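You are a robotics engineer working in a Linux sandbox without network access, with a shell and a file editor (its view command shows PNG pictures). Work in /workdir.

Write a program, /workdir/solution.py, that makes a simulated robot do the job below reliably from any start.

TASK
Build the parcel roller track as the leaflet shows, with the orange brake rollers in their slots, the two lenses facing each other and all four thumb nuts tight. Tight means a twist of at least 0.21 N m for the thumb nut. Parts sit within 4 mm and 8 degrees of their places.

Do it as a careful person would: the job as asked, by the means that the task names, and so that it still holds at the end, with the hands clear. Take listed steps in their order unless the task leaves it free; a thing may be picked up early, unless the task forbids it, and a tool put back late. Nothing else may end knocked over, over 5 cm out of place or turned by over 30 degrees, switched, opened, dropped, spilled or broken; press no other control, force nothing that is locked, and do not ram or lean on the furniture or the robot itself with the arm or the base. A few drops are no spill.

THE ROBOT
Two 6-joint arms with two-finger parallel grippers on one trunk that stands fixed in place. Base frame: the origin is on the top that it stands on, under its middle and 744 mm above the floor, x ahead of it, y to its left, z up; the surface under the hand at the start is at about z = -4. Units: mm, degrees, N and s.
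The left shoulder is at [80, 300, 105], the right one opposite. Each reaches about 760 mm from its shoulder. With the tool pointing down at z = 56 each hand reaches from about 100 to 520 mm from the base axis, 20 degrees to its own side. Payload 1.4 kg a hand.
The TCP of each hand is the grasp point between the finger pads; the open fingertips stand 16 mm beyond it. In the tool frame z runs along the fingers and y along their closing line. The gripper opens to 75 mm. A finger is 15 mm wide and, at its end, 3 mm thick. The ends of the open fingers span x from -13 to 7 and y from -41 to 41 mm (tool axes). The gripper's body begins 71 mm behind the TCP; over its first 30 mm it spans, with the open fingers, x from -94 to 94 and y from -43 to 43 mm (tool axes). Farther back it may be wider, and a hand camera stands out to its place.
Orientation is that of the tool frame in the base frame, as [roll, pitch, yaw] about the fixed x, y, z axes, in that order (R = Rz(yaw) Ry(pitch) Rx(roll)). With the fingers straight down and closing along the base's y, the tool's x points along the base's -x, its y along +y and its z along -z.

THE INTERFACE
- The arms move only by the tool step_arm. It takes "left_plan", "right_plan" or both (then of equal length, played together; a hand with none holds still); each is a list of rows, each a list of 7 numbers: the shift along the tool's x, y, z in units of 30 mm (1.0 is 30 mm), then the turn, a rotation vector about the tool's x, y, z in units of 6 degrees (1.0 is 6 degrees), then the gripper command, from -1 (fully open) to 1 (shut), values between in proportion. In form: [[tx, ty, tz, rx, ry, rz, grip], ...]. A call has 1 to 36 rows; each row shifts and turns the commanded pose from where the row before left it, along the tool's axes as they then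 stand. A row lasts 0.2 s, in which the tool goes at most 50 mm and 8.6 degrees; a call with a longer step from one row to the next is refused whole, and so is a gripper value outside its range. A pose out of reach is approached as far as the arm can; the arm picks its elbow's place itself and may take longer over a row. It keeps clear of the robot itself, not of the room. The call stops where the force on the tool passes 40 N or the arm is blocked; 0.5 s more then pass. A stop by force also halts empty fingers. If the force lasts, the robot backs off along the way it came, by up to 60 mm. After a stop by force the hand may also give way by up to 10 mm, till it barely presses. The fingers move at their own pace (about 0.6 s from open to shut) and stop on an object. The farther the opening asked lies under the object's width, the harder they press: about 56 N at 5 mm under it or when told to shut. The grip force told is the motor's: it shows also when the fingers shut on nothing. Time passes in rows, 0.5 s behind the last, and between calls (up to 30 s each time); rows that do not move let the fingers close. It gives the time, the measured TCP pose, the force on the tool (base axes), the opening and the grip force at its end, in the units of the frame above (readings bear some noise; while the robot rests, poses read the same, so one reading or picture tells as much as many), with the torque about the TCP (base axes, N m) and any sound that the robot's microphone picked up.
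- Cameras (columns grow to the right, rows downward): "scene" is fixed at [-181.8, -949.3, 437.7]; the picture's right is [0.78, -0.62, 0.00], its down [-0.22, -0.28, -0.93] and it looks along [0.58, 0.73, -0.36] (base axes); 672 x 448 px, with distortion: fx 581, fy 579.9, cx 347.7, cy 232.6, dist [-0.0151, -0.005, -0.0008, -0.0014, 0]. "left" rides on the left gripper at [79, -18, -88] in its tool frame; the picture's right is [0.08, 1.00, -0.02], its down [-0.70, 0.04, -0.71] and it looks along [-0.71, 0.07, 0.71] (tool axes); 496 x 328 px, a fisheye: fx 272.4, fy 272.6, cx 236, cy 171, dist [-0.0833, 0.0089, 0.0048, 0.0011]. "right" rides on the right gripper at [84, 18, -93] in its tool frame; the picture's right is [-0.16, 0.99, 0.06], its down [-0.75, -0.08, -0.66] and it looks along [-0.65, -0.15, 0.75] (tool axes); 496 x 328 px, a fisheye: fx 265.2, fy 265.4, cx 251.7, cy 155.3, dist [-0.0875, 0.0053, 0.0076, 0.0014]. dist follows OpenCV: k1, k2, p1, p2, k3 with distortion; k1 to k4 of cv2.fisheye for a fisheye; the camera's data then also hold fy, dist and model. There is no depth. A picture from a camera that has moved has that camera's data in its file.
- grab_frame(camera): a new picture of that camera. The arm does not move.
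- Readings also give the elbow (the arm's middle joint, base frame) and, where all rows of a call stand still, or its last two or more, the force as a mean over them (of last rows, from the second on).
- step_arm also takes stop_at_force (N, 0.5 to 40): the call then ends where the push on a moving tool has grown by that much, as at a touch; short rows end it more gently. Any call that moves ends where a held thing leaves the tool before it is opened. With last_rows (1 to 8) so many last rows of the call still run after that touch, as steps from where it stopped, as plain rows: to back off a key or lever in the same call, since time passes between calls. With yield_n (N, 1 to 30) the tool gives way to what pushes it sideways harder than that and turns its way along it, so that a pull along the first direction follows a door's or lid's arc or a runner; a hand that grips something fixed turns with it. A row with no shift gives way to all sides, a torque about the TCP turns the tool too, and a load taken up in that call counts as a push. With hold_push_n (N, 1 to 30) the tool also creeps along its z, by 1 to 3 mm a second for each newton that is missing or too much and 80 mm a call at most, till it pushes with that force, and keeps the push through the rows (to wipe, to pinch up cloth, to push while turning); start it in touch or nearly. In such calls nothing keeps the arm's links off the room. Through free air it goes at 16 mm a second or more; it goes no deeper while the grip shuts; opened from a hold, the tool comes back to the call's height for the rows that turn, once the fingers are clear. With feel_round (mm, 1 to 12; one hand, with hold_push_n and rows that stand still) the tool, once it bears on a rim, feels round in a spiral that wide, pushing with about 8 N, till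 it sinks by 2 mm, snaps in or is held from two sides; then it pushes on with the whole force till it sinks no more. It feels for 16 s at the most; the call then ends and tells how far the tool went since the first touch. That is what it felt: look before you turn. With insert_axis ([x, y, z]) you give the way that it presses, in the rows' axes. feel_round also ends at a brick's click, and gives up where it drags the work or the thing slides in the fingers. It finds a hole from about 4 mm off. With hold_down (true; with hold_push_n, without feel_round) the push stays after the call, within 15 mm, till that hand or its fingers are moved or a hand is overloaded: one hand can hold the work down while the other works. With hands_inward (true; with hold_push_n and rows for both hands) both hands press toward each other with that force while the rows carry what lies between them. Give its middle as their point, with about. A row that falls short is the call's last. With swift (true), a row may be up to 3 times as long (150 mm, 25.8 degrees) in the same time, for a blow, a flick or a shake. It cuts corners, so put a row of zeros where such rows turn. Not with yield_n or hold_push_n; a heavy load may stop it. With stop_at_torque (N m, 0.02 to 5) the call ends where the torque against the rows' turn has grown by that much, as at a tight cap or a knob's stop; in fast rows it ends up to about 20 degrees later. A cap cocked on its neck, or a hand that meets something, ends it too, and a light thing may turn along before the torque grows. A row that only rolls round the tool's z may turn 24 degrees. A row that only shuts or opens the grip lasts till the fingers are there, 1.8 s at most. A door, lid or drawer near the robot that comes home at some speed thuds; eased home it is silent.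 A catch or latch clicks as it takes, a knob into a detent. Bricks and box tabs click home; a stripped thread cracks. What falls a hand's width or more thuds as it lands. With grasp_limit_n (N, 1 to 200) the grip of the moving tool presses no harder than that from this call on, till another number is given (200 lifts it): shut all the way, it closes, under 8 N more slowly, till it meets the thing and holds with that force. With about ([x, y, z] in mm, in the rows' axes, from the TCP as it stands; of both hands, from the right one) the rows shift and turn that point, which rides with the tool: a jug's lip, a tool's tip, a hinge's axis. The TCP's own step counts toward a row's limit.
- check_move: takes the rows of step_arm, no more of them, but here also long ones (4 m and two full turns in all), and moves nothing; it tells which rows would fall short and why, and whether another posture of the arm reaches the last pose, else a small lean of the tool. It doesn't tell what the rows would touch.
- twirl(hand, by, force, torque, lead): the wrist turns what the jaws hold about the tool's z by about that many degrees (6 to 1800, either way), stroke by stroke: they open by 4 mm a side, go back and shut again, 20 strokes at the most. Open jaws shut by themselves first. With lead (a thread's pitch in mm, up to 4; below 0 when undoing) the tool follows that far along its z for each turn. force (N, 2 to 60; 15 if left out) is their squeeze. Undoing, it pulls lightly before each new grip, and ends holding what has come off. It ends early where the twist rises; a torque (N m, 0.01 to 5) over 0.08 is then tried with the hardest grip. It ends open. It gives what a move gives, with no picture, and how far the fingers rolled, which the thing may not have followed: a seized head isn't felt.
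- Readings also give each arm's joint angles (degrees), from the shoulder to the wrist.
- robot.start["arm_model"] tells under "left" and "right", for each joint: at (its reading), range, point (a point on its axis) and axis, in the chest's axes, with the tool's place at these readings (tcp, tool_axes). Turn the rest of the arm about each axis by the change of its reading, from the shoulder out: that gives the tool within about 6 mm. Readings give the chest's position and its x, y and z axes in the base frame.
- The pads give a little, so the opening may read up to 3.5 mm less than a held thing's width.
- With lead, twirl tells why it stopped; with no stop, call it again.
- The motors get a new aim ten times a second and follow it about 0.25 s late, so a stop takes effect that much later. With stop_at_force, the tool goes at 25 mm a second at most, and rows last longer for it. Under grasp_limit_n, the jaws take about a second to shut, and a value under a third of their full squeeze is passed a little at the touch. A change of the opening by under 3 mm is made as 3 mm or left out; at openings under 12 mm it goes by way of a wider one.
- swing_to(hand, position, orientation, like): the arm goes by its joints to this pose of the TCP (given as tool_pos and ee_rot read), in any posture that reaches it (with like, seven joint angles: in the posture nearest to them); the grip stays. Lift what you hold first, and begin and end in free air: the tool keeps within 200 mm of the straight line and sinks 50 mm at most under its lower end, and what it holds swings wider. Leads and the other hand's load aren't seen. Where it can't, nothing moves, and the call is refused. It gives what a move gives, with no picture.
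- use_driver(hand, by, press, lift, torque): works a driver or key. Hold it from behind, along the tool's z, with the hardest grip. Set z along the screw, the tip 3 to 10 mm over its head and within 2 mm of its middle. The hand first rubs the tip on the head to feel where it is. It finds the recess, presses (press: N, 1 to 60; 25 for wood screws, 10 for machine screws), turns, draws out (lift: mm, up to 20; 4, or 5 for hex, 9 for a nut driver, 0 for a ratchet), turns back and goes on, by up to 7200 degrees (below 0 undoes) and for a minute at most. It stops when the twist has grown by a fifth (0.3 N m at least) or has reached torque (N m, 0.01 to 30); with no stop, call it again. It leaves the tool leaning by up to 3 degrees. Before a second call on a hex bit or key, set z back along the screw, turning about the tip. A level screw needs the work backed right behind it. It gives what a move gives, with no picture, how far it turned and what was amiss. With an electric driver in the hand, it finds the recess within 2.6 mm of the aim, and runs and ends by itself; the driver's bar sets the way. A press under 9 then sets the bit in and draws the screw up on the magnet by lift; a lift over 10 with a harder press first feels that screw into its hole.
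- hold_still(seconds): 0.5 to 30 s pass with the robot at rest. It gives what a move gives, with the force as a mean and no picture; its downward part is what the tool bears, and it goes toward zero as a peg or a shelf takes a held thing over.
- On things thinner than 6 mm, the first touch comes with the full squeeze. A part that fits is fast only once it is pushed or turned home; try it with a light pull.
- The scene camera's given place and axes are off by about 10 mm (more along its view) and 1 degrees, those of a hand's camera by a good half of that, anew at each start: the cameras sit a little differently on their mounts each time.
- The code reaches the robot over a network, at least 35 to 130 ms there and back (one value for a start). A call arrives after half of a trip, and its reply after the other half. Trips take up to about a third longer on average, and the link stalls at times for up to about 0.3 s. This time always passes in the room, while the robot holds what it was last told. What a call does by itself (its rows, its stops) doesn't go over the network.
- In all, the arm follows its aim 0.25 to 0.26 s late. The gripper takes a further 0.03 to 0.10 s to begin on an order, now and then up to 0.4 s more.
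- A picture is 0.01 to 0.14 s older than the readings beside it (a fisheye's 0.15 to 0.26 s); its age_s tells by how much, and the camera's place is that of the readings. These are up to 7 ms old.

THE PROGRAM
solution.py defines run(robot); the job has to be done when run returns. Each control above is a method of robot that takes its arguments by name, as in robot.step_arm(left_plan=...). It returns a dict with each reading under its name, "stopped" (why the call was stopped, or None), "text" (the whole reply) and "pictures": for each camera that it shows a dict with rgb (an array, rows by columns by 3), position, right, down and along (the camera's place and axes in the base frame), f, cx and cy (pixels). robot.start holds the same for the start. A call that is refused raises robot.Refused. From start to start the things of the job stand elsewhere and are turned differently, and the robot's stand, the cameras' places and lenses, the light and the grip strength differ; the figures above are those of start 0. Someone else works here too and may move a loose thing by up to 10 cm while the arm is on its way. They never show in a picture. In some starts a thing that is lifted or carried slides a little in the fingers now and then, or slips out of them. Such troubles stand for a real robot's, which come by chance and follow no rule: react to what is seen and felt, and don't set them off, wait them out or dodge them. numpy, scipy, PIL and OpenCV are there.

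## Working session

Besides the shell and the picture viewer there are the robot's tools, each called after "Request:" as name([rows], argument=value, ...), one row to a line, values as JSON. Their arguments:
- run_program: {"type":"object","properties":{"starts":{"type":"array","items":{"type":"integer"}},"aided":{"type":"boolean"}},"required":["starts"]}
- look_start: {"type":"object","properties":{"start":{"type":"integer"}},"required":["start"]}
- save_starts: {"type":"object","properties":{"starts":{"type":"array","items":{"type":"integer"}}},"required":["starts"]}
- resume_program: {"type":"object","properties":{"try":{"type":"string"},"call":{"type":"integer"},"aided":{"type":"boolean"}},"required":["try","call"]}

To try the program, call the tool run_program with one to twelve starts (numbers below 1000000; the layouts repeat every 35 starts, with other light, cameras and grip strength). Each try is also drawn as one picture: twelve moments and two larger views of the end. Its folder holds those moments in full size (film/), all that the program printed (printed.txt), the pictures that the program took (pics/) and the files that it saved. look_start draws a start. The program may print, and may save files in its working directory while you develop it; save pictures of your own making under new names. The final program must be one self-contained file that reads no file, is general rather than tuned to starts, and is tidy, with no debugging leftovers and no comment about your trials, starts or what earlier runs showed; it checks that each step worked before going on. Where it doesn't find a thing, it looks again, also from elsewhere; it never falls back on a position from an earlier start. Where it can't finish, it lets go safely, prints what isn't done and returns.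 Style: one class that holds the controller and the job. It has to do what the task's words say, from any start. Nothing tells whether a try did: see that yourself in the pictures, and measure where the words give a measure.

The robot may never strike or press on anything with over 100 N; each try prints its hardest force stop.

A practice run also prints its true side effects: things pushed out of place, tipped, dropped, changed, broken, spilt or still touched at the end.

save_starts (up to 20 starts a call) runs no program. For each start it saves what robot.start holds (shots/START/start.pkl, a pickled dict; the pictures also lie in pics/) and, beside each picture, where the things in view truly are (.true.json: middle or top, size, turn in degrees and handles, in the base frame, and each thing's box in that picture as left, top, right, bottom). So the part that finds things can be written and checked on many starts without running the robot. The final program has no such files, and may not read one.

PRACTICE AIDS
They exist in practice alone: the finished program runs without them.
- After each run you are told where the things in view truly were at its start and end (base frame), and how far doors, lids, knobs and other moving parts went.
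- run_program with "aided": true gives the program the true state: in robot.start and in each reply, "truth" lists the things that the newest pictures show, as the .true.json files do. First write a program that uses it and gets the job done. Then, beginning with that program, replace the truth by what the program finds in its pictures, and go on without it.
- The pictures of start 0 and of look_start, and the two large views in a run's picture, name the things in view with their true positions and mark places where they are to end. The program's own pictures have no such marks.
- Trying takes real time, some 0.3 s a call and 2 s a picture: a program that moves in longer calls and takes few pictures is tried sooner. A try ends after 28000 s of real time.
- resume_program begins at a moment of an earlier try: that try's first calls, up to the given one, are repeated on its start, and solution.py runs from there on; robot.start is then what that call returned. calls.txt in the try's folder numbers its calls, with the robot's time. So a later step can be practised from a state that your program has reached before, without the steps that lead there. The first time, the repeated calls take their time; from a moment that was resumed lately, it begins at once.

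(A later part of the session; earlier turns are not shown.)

View /workdir/tmp/a12.png

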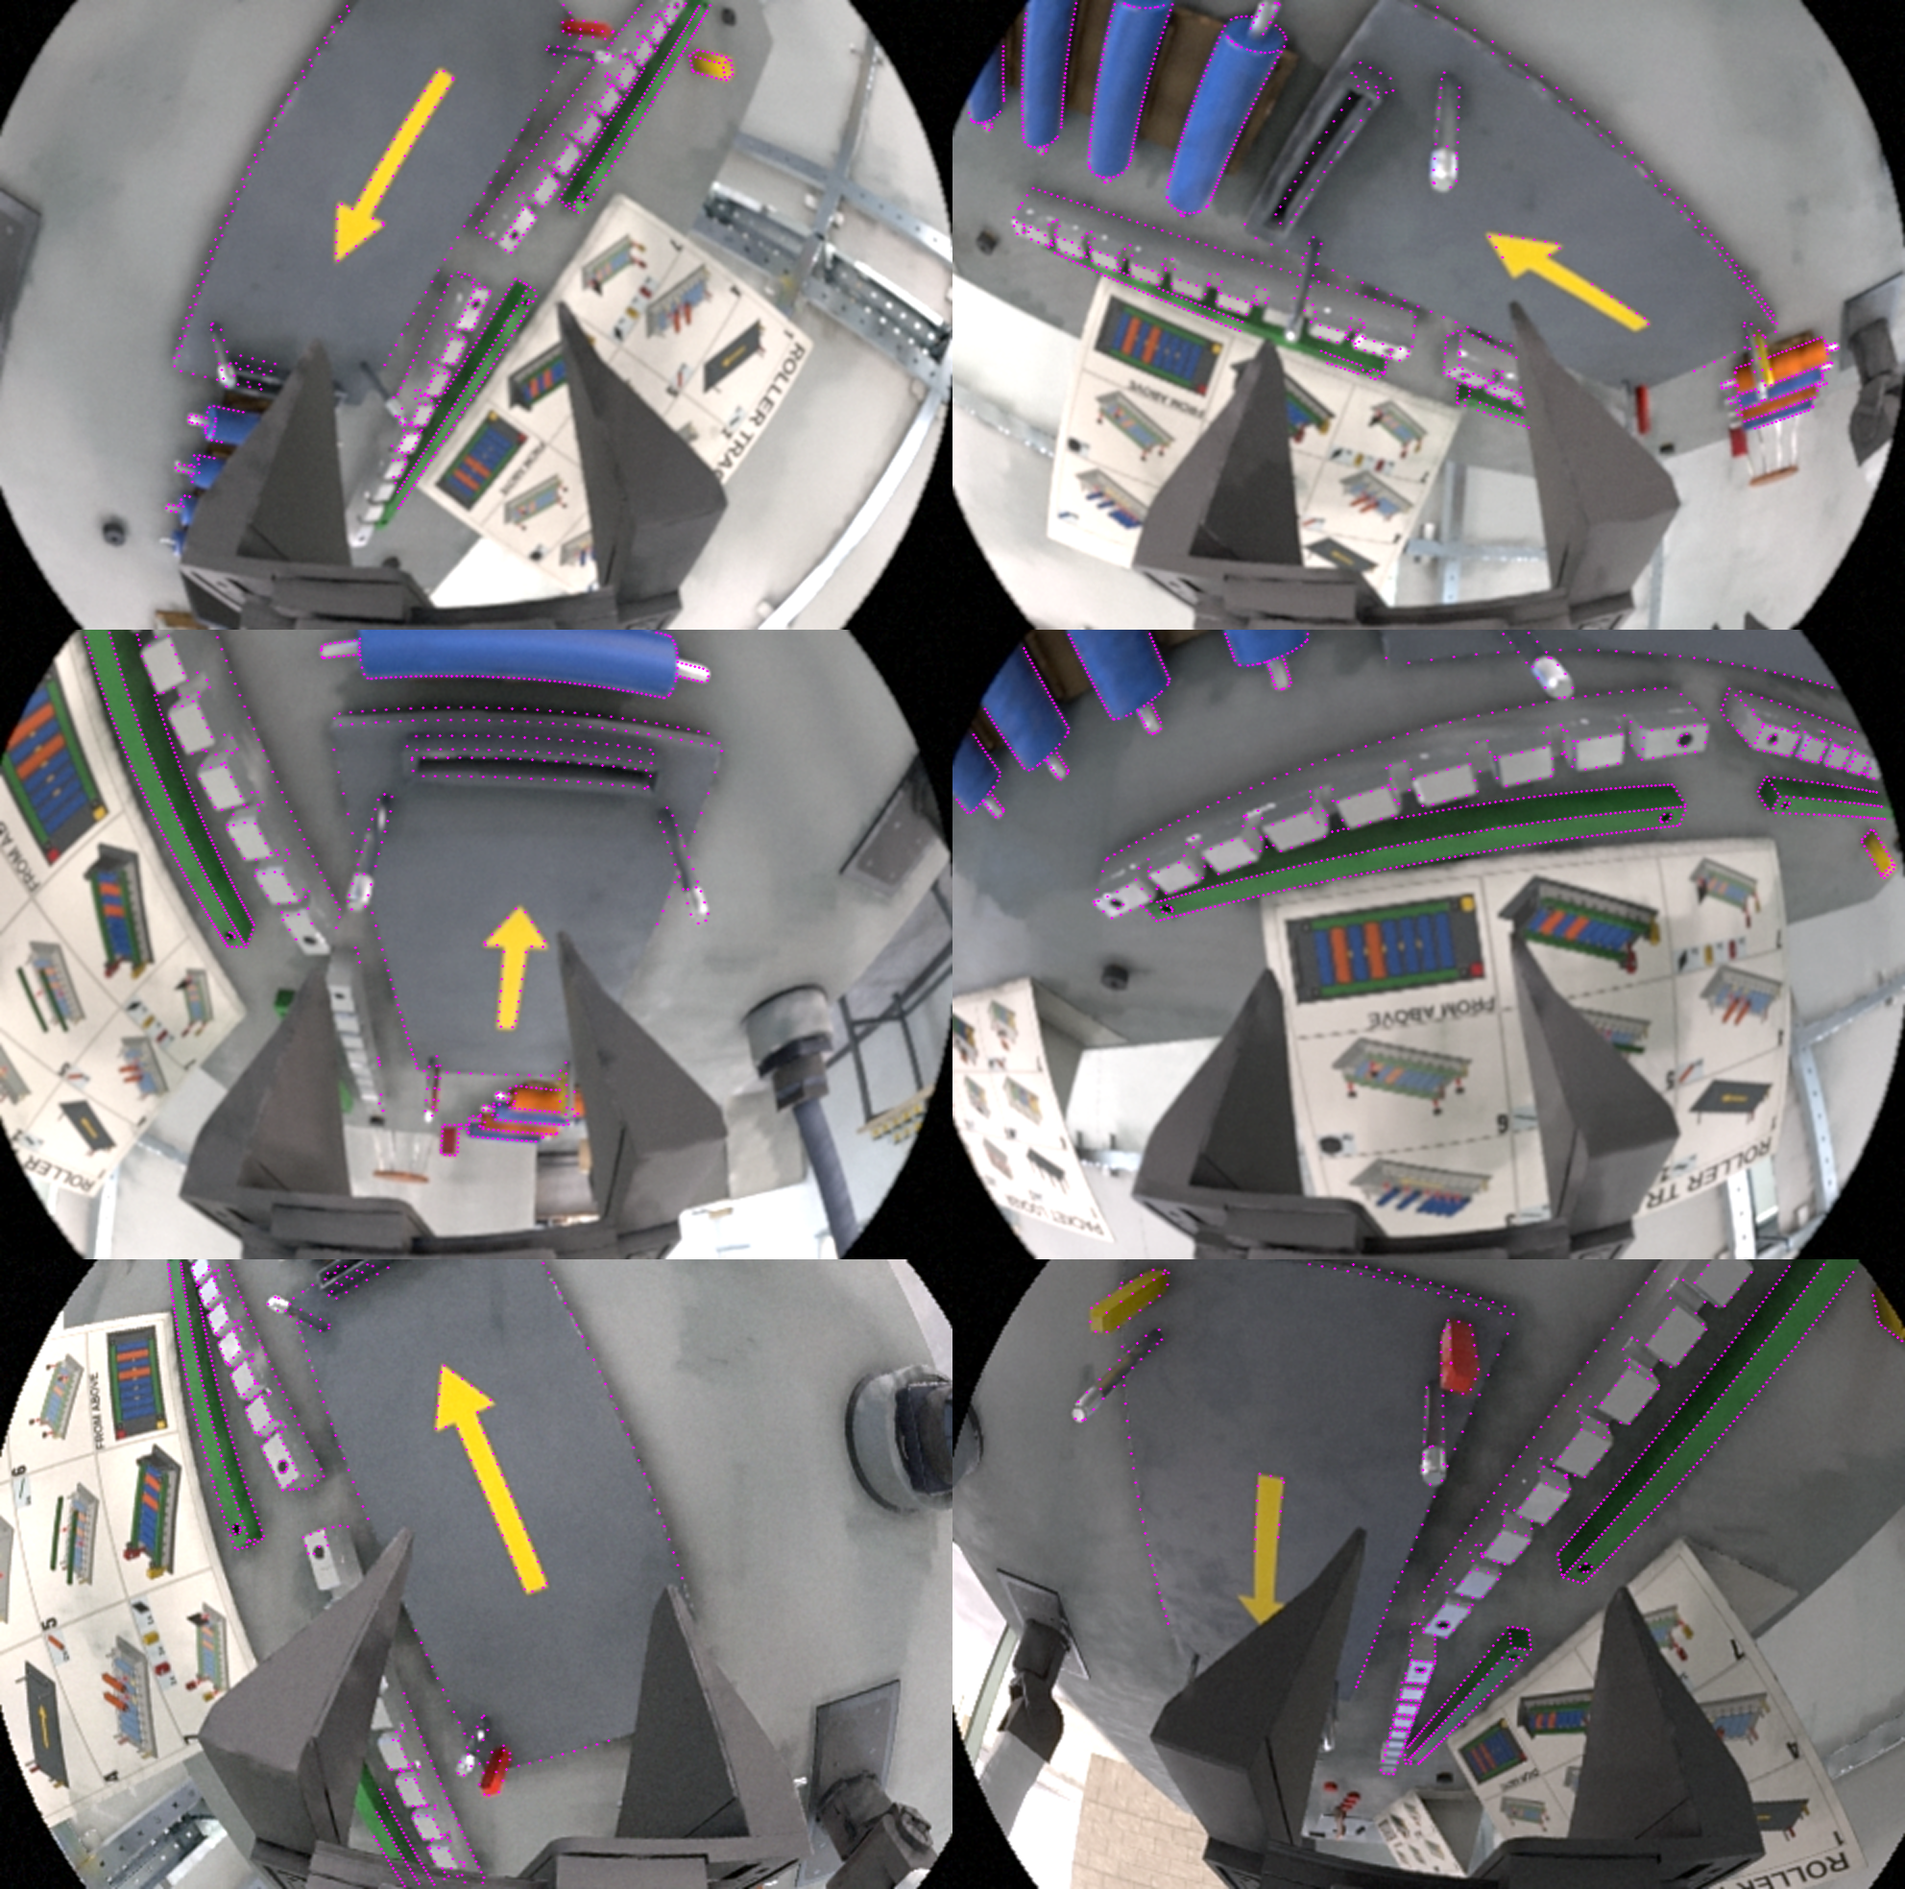

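```bash
cd /workdir; ls; ls src exp tools tmp runs; wc -l src/* exp/* solution.py; cat src/00_head.py
```

```text
exp
pics
runs
shots
solution.py
src
start0
tmp
tools
exp:
an1.py
an2.py
an3.py
ba.py
eng0.py
lib0.py
v0.py

runs:
002_start1
004_start0
005_start11
005_start12
005_start9
006_start11
006_start12
006_start7
007_start11
007_start12
007_start19
007_start28

src:
00_head.py
10_model.py
20_vision.py

tmp:
a.png
a11.png
a12.png
a19.png
a28.png
b.png
ba11.pkl
ba12.pkl
ba19.pkl
ba28.pkl
fit11.pkl
fit12.pkl
fit19.pkl
fit28.pkl
lay.png

tools:
lay.py
mont.py
  155 src/00_head.py
  109 src/10_model.py
  232 src/20_vision.py
   28 exp/an1.py
   19 exp/an2.py
   21 exp/an3.py
   56 exp/ba.py
   53 exp/eng0.py
   93 exp/lib0.py
   13 exp/v0.py
  119 solution.py
  898 total
"""Builds the parcel roller track with two soft arms and their hand cameras.

The program keeps one Kalman filter over the arms' calibration, the kit's size and every part's pose. Each picture
updates it by fitting the outlines of the parts' models to the edges seen. All moves are aimed in that estimate.
Lengths are in mm and angles in degrees.
"""
from itertools import product
from types import SimpleNamespace as Record

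import cv2
import numpy as np
from scipy.spatial import ConvexHull
from scipy.spatial.transform import Rotation

HANDS = ("left", "right")
OTHER = {"left": "right", "right": "left"}
SIDE = {"left": 1, "right": -1}

# The arm: each joint's offset from the one before and its axis, then the TCP's offset from the last joint.
LINKS = np.array([[0, 0, 0], [20, 0, 105], [0, 0, 264], [-60, 0, 245], [0, 0, 74], [0, 0, 0]], float)
AXES = np.eye(3)[[2, 1, 1, 1, 0, 2]]
TCP = np.array([44, 0, 166.3])
MASSES = ((1, 1.4, (0, 0, 130)), (2, 1.0, (-50, 0, 120)), (3, 0.5, (0, 0, 55)), (5, 1.0, (10, 0, 55)))
FULL_OPENING = 75.0

# The kit at size 1, in the base plate's frame: x along the arrow, z up from the bench.
KIT = Record(plate=8.0, stud_x=155.0, stud_y=66.0, stud_r=4.0, stud_top=81.0, thread=66.0, post_x=-185.0, post_y=66.0,
             post_w=5.0, post_top=48.0, pocket_x=180.0, pocket_top=24.0, pocket_in_x=5.0, pocket_in_y=51.0,
             pocket_out_x=9.0, pocket_out_y=55.0, tail=-80.0, neck=40.0, tip=80.0, shaft=8.0, barb=22.0,
             pitch=34.0, slot=4.6, slot_floor=22.0, hole=4.7, barrel=54.0, axle=3.5, lens_z=35.0, lens_r=8.0)
HUES = {"red": 0.0, "orange": 23.0, "yellow": 50.0, "green": 125.0, "blue": 218.0}
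SHADES = {"hole": 0.1, "dark": 0.4, "plate": 0.7, "bench": 1.0, "rail": 1.5, "steel": 1.6, "shank": 0.8, "white": 2.0,
          "red": 0.7, "orange": 0.9, "yellow": 1.3, "green": 0.6, "blue": 0.8, "arm": 0.4}
TONES = list(HUES) + [tone for tone in SHADES if tone not in HUES]


def rot(vector):
    return cv2.Rodrigues(np.radians(np.asarray(vector, float)))[0]


def rotvec(matrix):
    return Rotation.from_matrix(matrix).as_rotvec(degrees=True)


def pose(place=(0, 0, 0), turn=None):
    result = np.eye(4)
    result[:3, 3] = place
    if turn is not None:
        result[:3, :3] = turn
    return result


def nudge(delta):
    return pose(delta[:3], rot(delta[3:6]))


def inverse(frame):
    return pose(-frame[:3, :3].T @ frame[:3, 3], frame[:3, :3].T)


def apply(frame, points):
    return np.asarray(points, float) @ frame[:3, :3].T + frame[:3, 3]


def unit(vectors):
    return vectors / (np.linalg.norm(vectors, axis=-1, keepdims=True) + 1e-12)


def wrap(angle, period=360.0):
    return (angle + period / 2) % period - period / 2


def yaw_of(frame):
    return np.degrees(np.arctan2(frame[1, 0], frame[0, 0]))


def adjoint(frame):
    """Takes a small shift and turn along a frame's own axes to the same motion in the axes that it is given in."""
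    turn, (x, y, z) = frame[:3, :3], np.radians(frame[:3, 3])
    result = np.zeros((6, 6))
    result[:3, :3] = result[3:, 3:] = turn
    result[:3, 3:] = np.array([[0, -z, y], [z, 0, -x], [-y, x, 0]]) @ turn
    return result


def box(xs, ys, zs):
    return np.array(list(product(xs, ys, zs)), float)


def can(radius, ends, at=(0, 0, 0), axis=2, sides=20):
    angles = np.arange(sides) * 2 * np.pi / sides
    radius *= 1 + (np.pi / sides) ** 2 / 4
    points = [(radius * np.cos(angle), radius * np.sin(angle), end) for end in ends for angle in angles]
    return np.roll(points, axis + 1, axis=1) + at


def mesh(solids):
    """Faces and edges of a shape made of convex solids, each given as (tone, corner points)."""
    planes, owners, edges, first = [], [], [], 0
    for number, (_, points) in enumerate(solids):
        hull = ConvexHull(points)
        _, keep, face = np.unique(hull.equations.round(4) + 0.0, axis=0, return_index=True, return_inverse=True)
        face = face.ravel() + len(planes)
        for own, (corners, neighbours) in enumerate(zip(hull.simplices + first, hull.neighbors)):
            edges += [(corners[k - 2], corners[k - 1], face[own], face[other])
                      for k, other in enumerate(neighbours) if face[own] < face[other]]
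        planes += list(hull.equations[keep])
        owners += [number] * len(keep)
        first += len(points)
    planes, owners, edges = np.array(planes), np.array(owners), np.array(edges)
    corners = np.vstack([points for _, points in solids])
    return Record(corners=corners, planes=planes, owners=owners, edges=edges,
                  starts=np.searchsorted(owners, np.arange(len(solids))),
                  tones=np.array([TONES.index(tone) for tone, _ in solids])[owners],
                  sharp=(planes[edges[:, 2], :3] * planes[edges[:, 3], :3]).sum(1) < 0.3,
                  low=corners.min(0), high=corners.max(0))


def kit_solids(k=KIT):
    """The parts' shapes at size 1. Their origins lie in the middle of the underside, a roller's on its axis."""
    skin = 0.1
    base = [("plate", box((-200, 200), (-90, 90), (0, k.plate))),
            ("yellow", box((k.tail, k.neck), (-k.shaft, k.shaft), (k.plate, k.plate + skin))),
            ("yellow", np.vstack([box([k.neck], (-k.barb, k.barb), (k.plate, k.plate + skin)),
                                  box([k.tip], [0], (k.plate, k.plate + skin))])),
            ("plate", box((k.pocket_x - k.pocket_out_x, k.pocket_x + k.pocket_out_x),
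                          (-k.pocket_out_y, k.pocket_out_y), (k.plate, k.pocket_top))),
            ("hole", box((k.pocket_x - k.pocket_in_x, k.pocket_x + k.pocket_in_x),
                         (-k.pocket_in_y, k.pocket_in_y), (k.pocket_top, k.pocket_top + skin)))]
    for x, y in product((-k.stud_x, k.stud_x), (-k.stud_y, k.stud_y)):
        base += [("shank", can(k.stud_r, (k.plate, k.thread), (x, y, 0), sides=12)),
                 ("steel", np.vstack([can(k.stud_r, (k.thread, k.stud_top - 1.5), (x, y, 0), sides=12),
                                      can(k.stud_r - 1, [k.stud_top], (x, y, 0), sides=12)]))]
    for tone, y in (("red", k.post_y), ("yellow", -k.post_y)):
        wide, narrow = (-k.post_w, k.post_w), (1.2 - k.post_w, k.post_w - 1.2)
        base.append((tone, np.vstack([box(wide, wide, (k.plate, k.post_top - 3)),
                                      box(narrow, narrow, [k.post_top])]) + (k.post_x, y, 0)))
    slots = (np.arange(8) - 3.5) * k.pitch
    rail = [("rail", box((-170, 170), (-9, 9), (0, k.slot_floor)))]
    rail += [("rail", box(span, (-9, 9), (k.slot_floor, 34))) for span in zip([-170, *slots + k.slot], [*slots - k.slot, 170])]

    def holes(top):
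        return [("hole", can(k.hole, (top, top + skin), (x, 0, 0), sides=12)) for x in (-k.stud_x, k.stud_x)]

    def roller(tone):
        return [(tone, can(14, (-k.barrel, k.barrel), axis=0, sides=28)), ("steel", can(k.axle, (-76, 76), axis=0, sides=12))]

    def block(tone, lens):
        return [(tone, box((-12, 12), (-12, 12), (0, 50))), (lens, can(k.lens_r, (12, 12.5), (0, 0, k.lens_z), axis=0))]

    return {"base": base, "rail": rail + holes(34), "bar": [("green", box((-170, 170), (-9, 9), (0, 20)))] + holes(20),
            "roller": roller("blue"), "brake": roller("orange"),
            "nut": [("dark", can(14, (0, 16), sides=24)), ("hole", can(4, (16, 16 + skin), sides=12))],
            "stop": [("dark", box((-50, 50), (-4, 4), (0, 75)))],
            "sensor": block("yellow", "hole"), "reflector": block("red", "white")}
```

```bash
cd /workdir; cat src/10_model.py; cat src/20_vision.py
```

```text
    # ---- Kinematics

    def links(self, hand, joints):
        """The frames of the six joints and of the tool."""
        frames = [pose(self.arm[hand].foot)]
        for offset, axis, angle in zip(LINKS, AXES, joints):
            frames.append(frames[-1] @ pose(offset, rot(axis * angle)))
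        return frames[1:] + [frames[-1] @ pose(TCP)]

    def joints_for(self, hand, tools):
        """Joint angles for one tool pose or many; NaN where it is out of reach."""
        turn = tools[..., :3, :3]
        wrist = tools[..., :3, 3] - turn @ TCP - self.arm[hand].foot
        swing = np.arctan2(wrist[..., 1], wrist[..., 0])
        cos, sin = np.cos(swing)[..., None], np.sin(swing)[..., None]
        outward, across = cos * turn[..., 0, :] + sin * turn[..., 1, :], cos * turn[..., 1, :] - sin * turn[..., 0, :]
        pitch = np.arctan2(outward[..., 2], turn[..., 2, 2]) % (2 * np.pi)
        out = np.hypot(wrist[..., 0], wrist[..., 1]) - LINKS[1, 0] - LINKS[4, 2] * np.sin(pitch)
        up = wrist[..., 2] - LINKS[1, 2] - LINKS[4, 2] * np.cos(pitch)
        upper, fore = np.linalg.norm(LINKS[2:4], axis=1)
        cosine = (out ** 2 + up ** 2 - upper ** 2 - fore ** 2) / (2 * upper * fore)
        bend = np.arccos(np.where(np.abs(cosine) < 1, cosine, np.nan))
        shoulder = np.arctan2(out, up) - np.arctan2(fore * np.sin(bend), upper + fore * np.cos(bend))
        elbow = bend - np.arctan2(LINKS[3, 0], LINKS[3, 2])
        return np.degrees(np.stack([swing, shoulder, elbow, pitch - shoulder - elbow,
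                                    -np.arcsin(np.clip(across[..., 2], -1, 1)),
                                    np.arctan2(across[..., 0], across[..., 1])], -1))

    def error_terms(self, hand, joints, lag):
        """How each unknown of the calibration adds to the six joints' errors: offset, sag, and play."""
        frames = self.links(hand, joints)
        sag = np.zeros(6)
        for link, mass, place in MASSES:
            for joint in range(1, link + 1):
                lever, axis = apply(frames[link], place) - frames[joint][:3, 3], frames[joint][:3, :3] @ AXES[joint]
                sag[joint] += 0.00981 * mass * (axis[1] * lever[0] - axis[0] * lever[1])
        return np.hstack([np.eye(6), np.diag(sag), np.diag(lag)])

    # ---- The estimate

    def unknowns(self, spreads, values=0.0):
        """Adds unknowns to the filter and returns where they stand in it."""
        first, count = len(self.mean), len(spreads)
        self.mean = np.append(self.mean, np.zeros(count) + values)
        self.cov = np.pad(self.cov, (0, count))
        self.cov[first:, first:] = np.diag(np.square(spreads))
        return slice(first, first + count)

    def loosen(self, where, spreads, keep=1.0):
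        """Keeps a share of what is known of some unknowns and adds doubt to them."""
        keep = np.zeros(len(spreads)) + keep
        self.mean[where] *= keep
        self.cov[where] *= keep[:, None]
        self.cov[:, where] *= keep
        self.cov[where, where] += np.diag(np.square(spreads))

    @property
    def size(self):
        return self.mean[0]

    @property
    def bench(self):
        return self.mean[1]

    def tool_frame(self, hand):
        """The tool's true pose and how it moves with each unknown."""
        arm = self.arm[hand]
        stand = pose(arm.foot) @ nudge(self.mean[arm.stand])
        joints = arm.joints + arm.terms @ self.mean[arm.errors] + self.mean[arm.slack]
        frames = stand @ pose(-arm.foot) @ np.array(self.links(hand, joints))
        axes = np.einsum("kij,kj->ki", frames[:6, :3, :3], AXES)
        slopes = np.zeros((6, len(self.mean)))
        slopes[:, arm.slack] = np.hstack([np.radians(np.cross(frames[:6, :3, 3], axes)), axes]).T
        slopes[:, arm.errors] = slopes[:, arm.slack] @ arm.terms
        slopes[:, arm.stand] = adjoint(stand)
        return frames[-1], slopes

    def frame(self, thing):
        """A thing's true pose and how it moves with each unknown. It rides on the bench, a hand or another part."""
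        if thing.parent is None:
            below, slopes = pose((0, 0, self.bench)), np.zeros((6, len(self.mean)))
            slopes[2, 1] = 1
        elif thing.parent in HANDS:
            below, slopes = self.tool_frame(thing.parent)
        else:
            below, slopes = self.frame(thing.parent)
            slopes[:3, 0] += below[:3, :3] @ thing.local[:3, 3]
            below = below @ pose((self.size - 1) * thing.local[:3, 3])
        delta = self.mean[thing.delta]
        shifted = below @ thing.local @ pose(delta[:3])
        slopes[:, thing.delta] = adjoint(shifted)
        return shifted @ pose(turn=rot(delta[3:])), slopes

    def where(self, thing):
        return self.frame(thing)[0]

    def tool(self, hand):
        return self.tool_frame(hand)[0]

    def new_thing(self, kind, parent, local, spreads):
        return Record(kind=kind, parent=parent, local=local, delta=self.unknowns(spreads), mesh=self.meshes.get(kind))

    def attach(self, thing, parent, local, spreads):
        thing.parent, thing.local = parent, local
        self.loosen(thing.delta, spreads, keep=0.0)

    def scale_of(self, thing):
        return 1.0 if thing.kind in ("fingers", "arm") else self.size

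    # ---- Pictures

    @staticmethod
    def camera_pose(picture):
        axes = np.column_stack([picture["right"], picture["down"], picture["along"]])
        return pose(picture["position"], Rotation.from_matrix(axes).as_matrix())

    @staticmethod
    def lens_of(picture):
        angles = np.linspace(0, np.pi, 1000)
        powers = np.minimum(angles, 1.4)[:, None] ** np.array([2, 4, 6, 8])
        return Record(angles=angles, radii=angles * (1 + powers @ np.asarray(picture["dist"])[:4]),
                      focal=np.array([picture["f"], picture["fy"]]), centre=np.array([picture["cx"], picture["cy"]]) + PIXEL)

    @staticmethod
    def project(lens, points):
        """Pixels of points given in the camera's frame."""
        off_axis = np.hypot(points[..., 0], points[..., 1]) + 1e-9
        radius = np.interp(np.arctan2(off_axis, points[..., 2]), lens.angles, lens.radii)
        return lens.centre + lens.focal * points[..., :2] * (radius / off_axis)[..., None]

    @staticmethod
    def rays(lens, pixels):
        flat = (pixels - lens.centre) / lens.focal
        angle = np.interp(np.linalg.norm(flat, axis=-1), lens.radii, lens.angles)[..., None]
        return np.concatenate([unit(flat) * np.sin(angle), np.cos(angle)], -1)

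    @staticmethod
    def sample(image, pixels):
        pixels = pixels.astype(np.float32)
        return cv2.remap(image, pixels, None, cv2.INTER_LINEAR)

    def develop(self, hand, picture):
        """Balances a picture's colours and maps how well each pixel fits each of the kit's colours."""
        raw = picture["rgb"].astype(np.float32)
        lens = self.lens_of(picture)
        rows, columns = np.indices(raw.shape[:2])
        radius = np.hypot(columns - lens.centre[0], rows - lens.centre[1]).astype(int)
        ring = np.bincount(radius.ravel(), raw.mean(2).ravel()) / np.maximum(np.bincount(radius.ravel()), 1)
        valid = radius < np.flatnonzero(ring > 14).max() - 3
        valid[[0, -1]] = valid[:, [0, -1]] = False
        some = cv2.blur(raw, (3, 3))[valid][::23] + 1
        cast = np.median(some / some.mean(1, keepdims=True), 0)
        rgb = raw * (80 / cast / max(np.median(some.mean(1)), 25)).astype(np.float32)
        soft = cv2.GaussianBlur(rgb, (0, 0), 0.8)
        hue, saturation, value = cv2.split(cv2.cvtColor(soft, cv2.COLOR_RGB2HSV))
        vivid = np.clip((saturation * value / (value + 12) - 0.2) / 0.16, 0, 1)
        widths = {"red": 15, "orange": 17, "yellow": 20, "green": 45, "blue": 30}
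        colours = [vivid * np.clip(2.5 - 2.5 * np.abs(wrap(hue - HUES[tone])) / widths[tone], 0, 1) for tone in HUES]
        return Record(hand=hand, lens=lens, rgb=rgb, valid=valid.astype(np.float32), colours=colours, vivid=vivid,
                      light=np.log(soft.mean(2) + 10))

    # ---- Fitting models to pictures

    def stage(self, shot):
        """Everything that may show in a picture, each with its pose in the camera's frame."""
        back = inverse(self.where(self.arm[shot.hand].camera))
        return [(thing, back @ self.where(thing)) for thing in self.parts + self.robot_bodies()]

    def cast(self, stage, rays):
        """What each ray from the camera meets first: its distance, the thing, the face and the face's tone and normal."""
        hits = Record(depth=np.full(len(rays), np.inf), thing=np.full(len(rays), -1), face=np.zeros(len(rays), int),
                      tone=np.full(len(rays), TONES.index("bench")), normal=np.zeros((len(rays), 3)))
        for number, (thing, frame) in enumerate(stage):
            shape, scale = thing.mesh, self.scale_of(thing)
            eye, local = -frame[:3, 3] @ frame[:3, :3] / scale, rays @ frame[:3, :3] + 1e-9
            low, high = (shape.low - eye) / local, (shape.high - eye) / local
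            near = np.flatnonzero(np.maximum(np.minimum(low, high).max(1), 0) < np.maximum(low, high).min(1))
            if not len(near):
                continue
            rate = local[near] @ shape.planes[:, :3].T + 1e-12
            reach = -(shape.planes[:, :3] @ eye + shape.planes[:, 3]) / rate
            entries = np.where(rate < 0, reach, -np.inf)
            entry = np.maximum.reduceat(entries, shape.starts, axis=1)
            leave = np.minimum.reduceat(np.where(rate > 0, reach, np.inf), shape.starts, axis=1)
            entry = np.where((entry < leave) & (entry > 0), entry, np.inf)
            depth, solid = entry.min(1), entry.argmin(1)
            first = depth * scale < hits.depth[near]
            face, near = np.where(shape.owners == solid[:, None], entries, -np.inf).argmax(1)[first], near[first]
            hits.depth[near], hits.thing[near], hits.face[near] = depth[first] * scale, number, face
            hits.tone[near], hits.normal[near] = shape.tones[face], shape.planes[face, :3] @ frame[:3, :3].T
        return hits

    def outline(self, shot, thing, stage):
        """Points on the edges of a thing that should show in a picture, with what should lie on either side."""
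        number = [other is thing for other, _ in stage].index(True)
        frame, shape, scale, lens = stage[number][1], thing.mesh, self.scale_of(thing), shot.lens
        eye = -frame[:3, 3] @ frame[:3, :3] / scale
        facing = (shape.planes[:, :3] @ eye + shape.planes[:, 3] > 0)[shape.edges[:, 2:]]
        chosen = (facing[:, 0] != facing[:, 1]) | (facing.all(1) & shape.sharp)
        edges, crease = shape.edges[chosen], facing.all(1)[chosen]
        start, end = (apply(frame, shape.corners[edges[:, k]] * scale) for k in (0, 1))
        lengths = np.linalg.norm(unit(start) - unit(end), axis=1) * lens.focal[0] + 1e-6
        total = np.cumsum(lengths)
        marks = np.arange(1, total[-1], np.clip(total[-1] / 350, 2.5, 6))
        which = np.searchsorted(total, marks)
        points = end[which] + (start - end)[which] * ((total[which] - marks) / lengths[which])[:, None]
        pixels = self.project(lens, points)
        shown = np.flatnonzero(self.sample(shot.valid, pixels[None])[0] > 0.99) if len(pixels) else []
        if len(shown) < 8:
            return None
        which, points, pixels = which[shown], points[shown], pixels[shown]
        along = unit(self.project(lens, points + 0.1 * unit(end - start)[which]) - pixels)
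        normals = along[:, ::-1] * (1, -1)
        count, depth = len(points), np.linalg.norm(points, axis=1)
        hits = self.cast(stage, np.vstack([self.rays(lens, pixels - 1.8 * normals), self.rays(lens, pixels + 1.8 * normals),
                                           unit(points)]))
        depths, tones, faces = (array.reshape(3, count) for array in (hits.depth, hits.tone, hits.face))
        own = hits.thing.reshape(3, count) == number
        own &= shape.owners[np.where(own, faces, 0)] == shape.owners[edges[which, 2]]
        up = self.where(self.arm[shot.hand].camera)[2, :3]
        surface = np.where((hits.thing < 0)[:, None], up, hits.normal).reshape(3, count, 3)
        folded = (tones[0] == tones[1]) & ((surface[0] * surface[1]).sum(1) < 0.3)
        keep = (depths[2] > depth - 0.8) & (depths[:2].min(0) > 0.95 * depth - 3) & own[:2].any(0)
        keep &= np.where(crease[which], folded & own[:2].all(0), (tones[0] != tones[1]) | folded)
        keep &= (tones[:2] != TONES.index("arm")).all(0)
        if keep.sum() < 8:
            return None
        shade = np.log(np.array([SHADES[tone] for tone in TONES])[tones] * (0.7 + 0.3 * surface @ up))
        flip = ~own[0]
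        sign = np.where(flip, -1, 1)
        return Record(frame=frame, points=points[keep], pixels=pixels[keep], normals=(normals * sign[:, None])[keep],
                      inner=np.where(flip, tones[1], tones[0])[keep], outer=np.where(flip, tones[0], tones[1])[keep],
                      contrast=((shade[0] - shade[1]) * sign)[keep], edges=edges[which][keep])

    def edge_scores(self, shot, line, pixels, gap):
        """How much the picture looks like the expected edges (rows) at trial places (columns), from 0 to 1."""
        inside, outside = pixels - gap * line.normals[:, None], pixels + gap * line.normals[:, None]
        step = self.sample(shot.light, inside) - self.sample(shot.light, outside)
        trust = np.clip(line.contrast / 0.6, -1, 1)[:, None]
        step = np.maximum(step * np.minimum(1, 1 + trust), -step * np.minimum(1, 1 - trust))
        scores = np.maximum(step ** 2 / (step ** 2 + 0.02), 0.7 * self.sample(shot.vivid, outside))
        scores *= 1 - self.sample(shot.vivid, inside)
        for tone, colour in enumerate(shot.colours):
            rows = np.flatnonzero(line.inner == tone)
            if len(rows):
                within, beyond = self.sample(colour, inside[rows]), self.sample(colour, outside[rows])
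                fold = within * beyond * step[rows] ** 2 / (step[rows] ** 2 + 0.02)
                scores[rows] = np.where((line.outer[rows] == tone)[:, None], fold, within * (1 - beyond))
        return scores * (self.sample(shot.valid, outside) > 0.99)

    def pixel_slopes(self, shot, thing, line):
        """How each outline point moves in the picture with the thing's shift, turn (camera's axes) and size."""
        lever = line.points - line.frame[:3, 3]
        moves = np.concatenate([np.broadcast_to(np.eye(3), (len(lever), 3, 3)),
                                np.radians(np.cross(np.eye(3), line.points[:, None])),
                                lever[:, None] / self.size * (thing.kind != "fingers")], 1)
        return (self.project(shot.lens, line.points[:, None] + 1e-3 * moves) - line.pixels[:, None]) / 1e-3

    def seen_slopes(self, shot, thing):
        """How the thing's shift, turn and size as the camera sees them follow from the unknowns."""
        camera, camera_slopes = self.frame(self.arm[shot.hand].camera)
        return np.vstack([adjoint(inverse(camera)) @ (self.frame(thing)[1] - camera_slopes), np.eye(1, len(self.mean))])

    def search(self, shot, line, slopes, root):
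        """The likeliest of many trial poses, in units of the present doubt."""
        rows = np.unique(np.linspace(0, len(slopes) - 1, 130).astype(int))
        few = Record(**{name: getattr(line, name)[rows] for name in ("pixels", "normals", "inner", "outer", "contrast")})
        moves = np.einsum("nkc,kj->njc", slopes[rows], root)
        across = np.einsum("njc,nc->nj", moves, few.normals)
        spreads, ways = np.linalg.eigh(across.T @ across / len(rows))
        spreads = np.sqrt(np.maximum(spreads, 1e-9))
        trials = self.random.normal(size=(int(np.clip(150 * spreads[-1], 200, 1500)), 7)) * np.minimum(spreads, 1.3) @ ways.T
        trials[0] = 0
        for gap in np.clip(spreads[-1] * np.array([0.5, 0.3, 0.15, 0]), 2, 5):
            scores = self.edge_scores(shot, few, few.pixels[:, None] + trials @ moves, gap).mean(0)
            best = trials[np.argsort(0.004 * (trials ** 2).sum(1) - scores)[:15]]
            jitter = self.random.normal(size=(240, 7)) * np.minimum(0.4 * gap / spreads, 0.4) @ ways.T
            trials = np.vstack([best, np.repeat(best, 16, 0) + jitter])
        return best[0]

    def edges_near(self, shot, line):
        """The picture's edges across each outline point: their offsets in pixels and how well they fit."""
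        offsets = np.arange(-6, 6.1, 0.5)
        places = line.pixels[:, None] + offsets[:, None] * line.normals[:, None]
        along = line.normals[:, None, ::-1] * (1, -1)
        profile = sum(self.sample(shot.rgb, places + shift * along) for shift in (-1, 0, 1)) / 3
        slope = np.linalg.norm(profile[:, 4:] + profile[:, 3:-1] - profile[:, 1:-3] - profile[:, :-4], axis=2)
        before, here, after = slope[:, :-2], slope[:, 1:-1], slope[:, 2:]
        peak = (here > before) & (here >= after)
        found = offsets[3:-3] + 0.25 * peak * (after - before) / np.maximum(2 * here - before - after, 1e-6)
        strongest = cv2.dilate(here, np.ones((1, 11), np.uint8)) + 1e-6
        return found, self.edge_scores(shot, line, places[:, 3:-3], 2.0) * peak * (here / strongest) ** 2

    def match(self, shot, thing, need=0.3):
        """Fits one thing to a picture and updates the estimate. Returns the share of its outline that was found."""
        before = self.mean.copy()
        line = self.outline(shot, thing, self.stage(shot))
        if line is None:
            return None
        seen = self.seen_slopes(shot, thing)
        values, ways = np.linalg.eigh(seen @ self.cov @ seen.T)
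        values = np.sqrt(np.maximum(values, 1e-12))
        root, gain = ways * values, self.cov @ seen.T @ (ways / values)
        slopes = self.pixel_slopes(shot, thing, line)
        guess, moved = np.zeros(10), 0.0
        if np.linalg.norm(np.einsum("nkc,nc->nk", slopes, line.normals) @ root, axis=1).mean() > 1.2:
            guess[:7], moved = self.search(shot, line, slopes, root), np.inf
        for _ in range(3):
            if moved:
                self.mean = before + gain @ guess[:7]
                line = self.outline(shot, thing, self.stage(shot))
                if line is None:
                    self.mean = before
                    return None
                slopes = self.pixel_slopes(shot, thing, line)
            # The last three columns stand for blur that fattens or shifts the whole outline.
            rim = (line.inner != line.outer) * np.sign(line.contrast)
            design = np.column_stack([np.einsum("nkc,nc->nk", slopes, line.normals) @ root, 0.3 * rim, 0.15 * line.normals])
            found, fits = self.edges_near(shot, line)
            start = design[:, :7] @ guess[:7]
            found = found + start[:, None]
            noise = 0.6 ** 2 * max(1, len(found) / 70)
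            for width in (2.5, 1.8, 1.3, 1.0, 0.8, 0.7, 0.7):
                votes = fits * np.exp(-0.5 * ((found - (design @ guess)[:, None]) / width) ** 2)
                support = votes.sum(1)
                weights = support ** 2 / (support ** 2 + 0.1) / noise
                information = design.T @ (design * weights[:, None]) + np.eye(10)
                guess = np.linalg.solve(information, design.T @ (weights * (votes * found).sum(1) / (support + 1e-9)))
            moved = np.abs(design[:, :7] @ guess[:7] - start).mean()
            if moved < 1.0:
                break
        share = float(np.minimum(support * 1.5, 1).mean())
        self.report(shot, thing, line, share, guess, support)  # DEV
        if share < need or guess[:7] @ guess[:7] > 45:
            self.mean = before
            return 0.0
        self.mean = before + gain @ guess[:7]
        self.cov -= gain @ (np.eye(7) - np.linalg.inv(information)[:7, :7]) @ gain.T
        self.cov = (self.cov + self.cov.T) / 2
        return share
```

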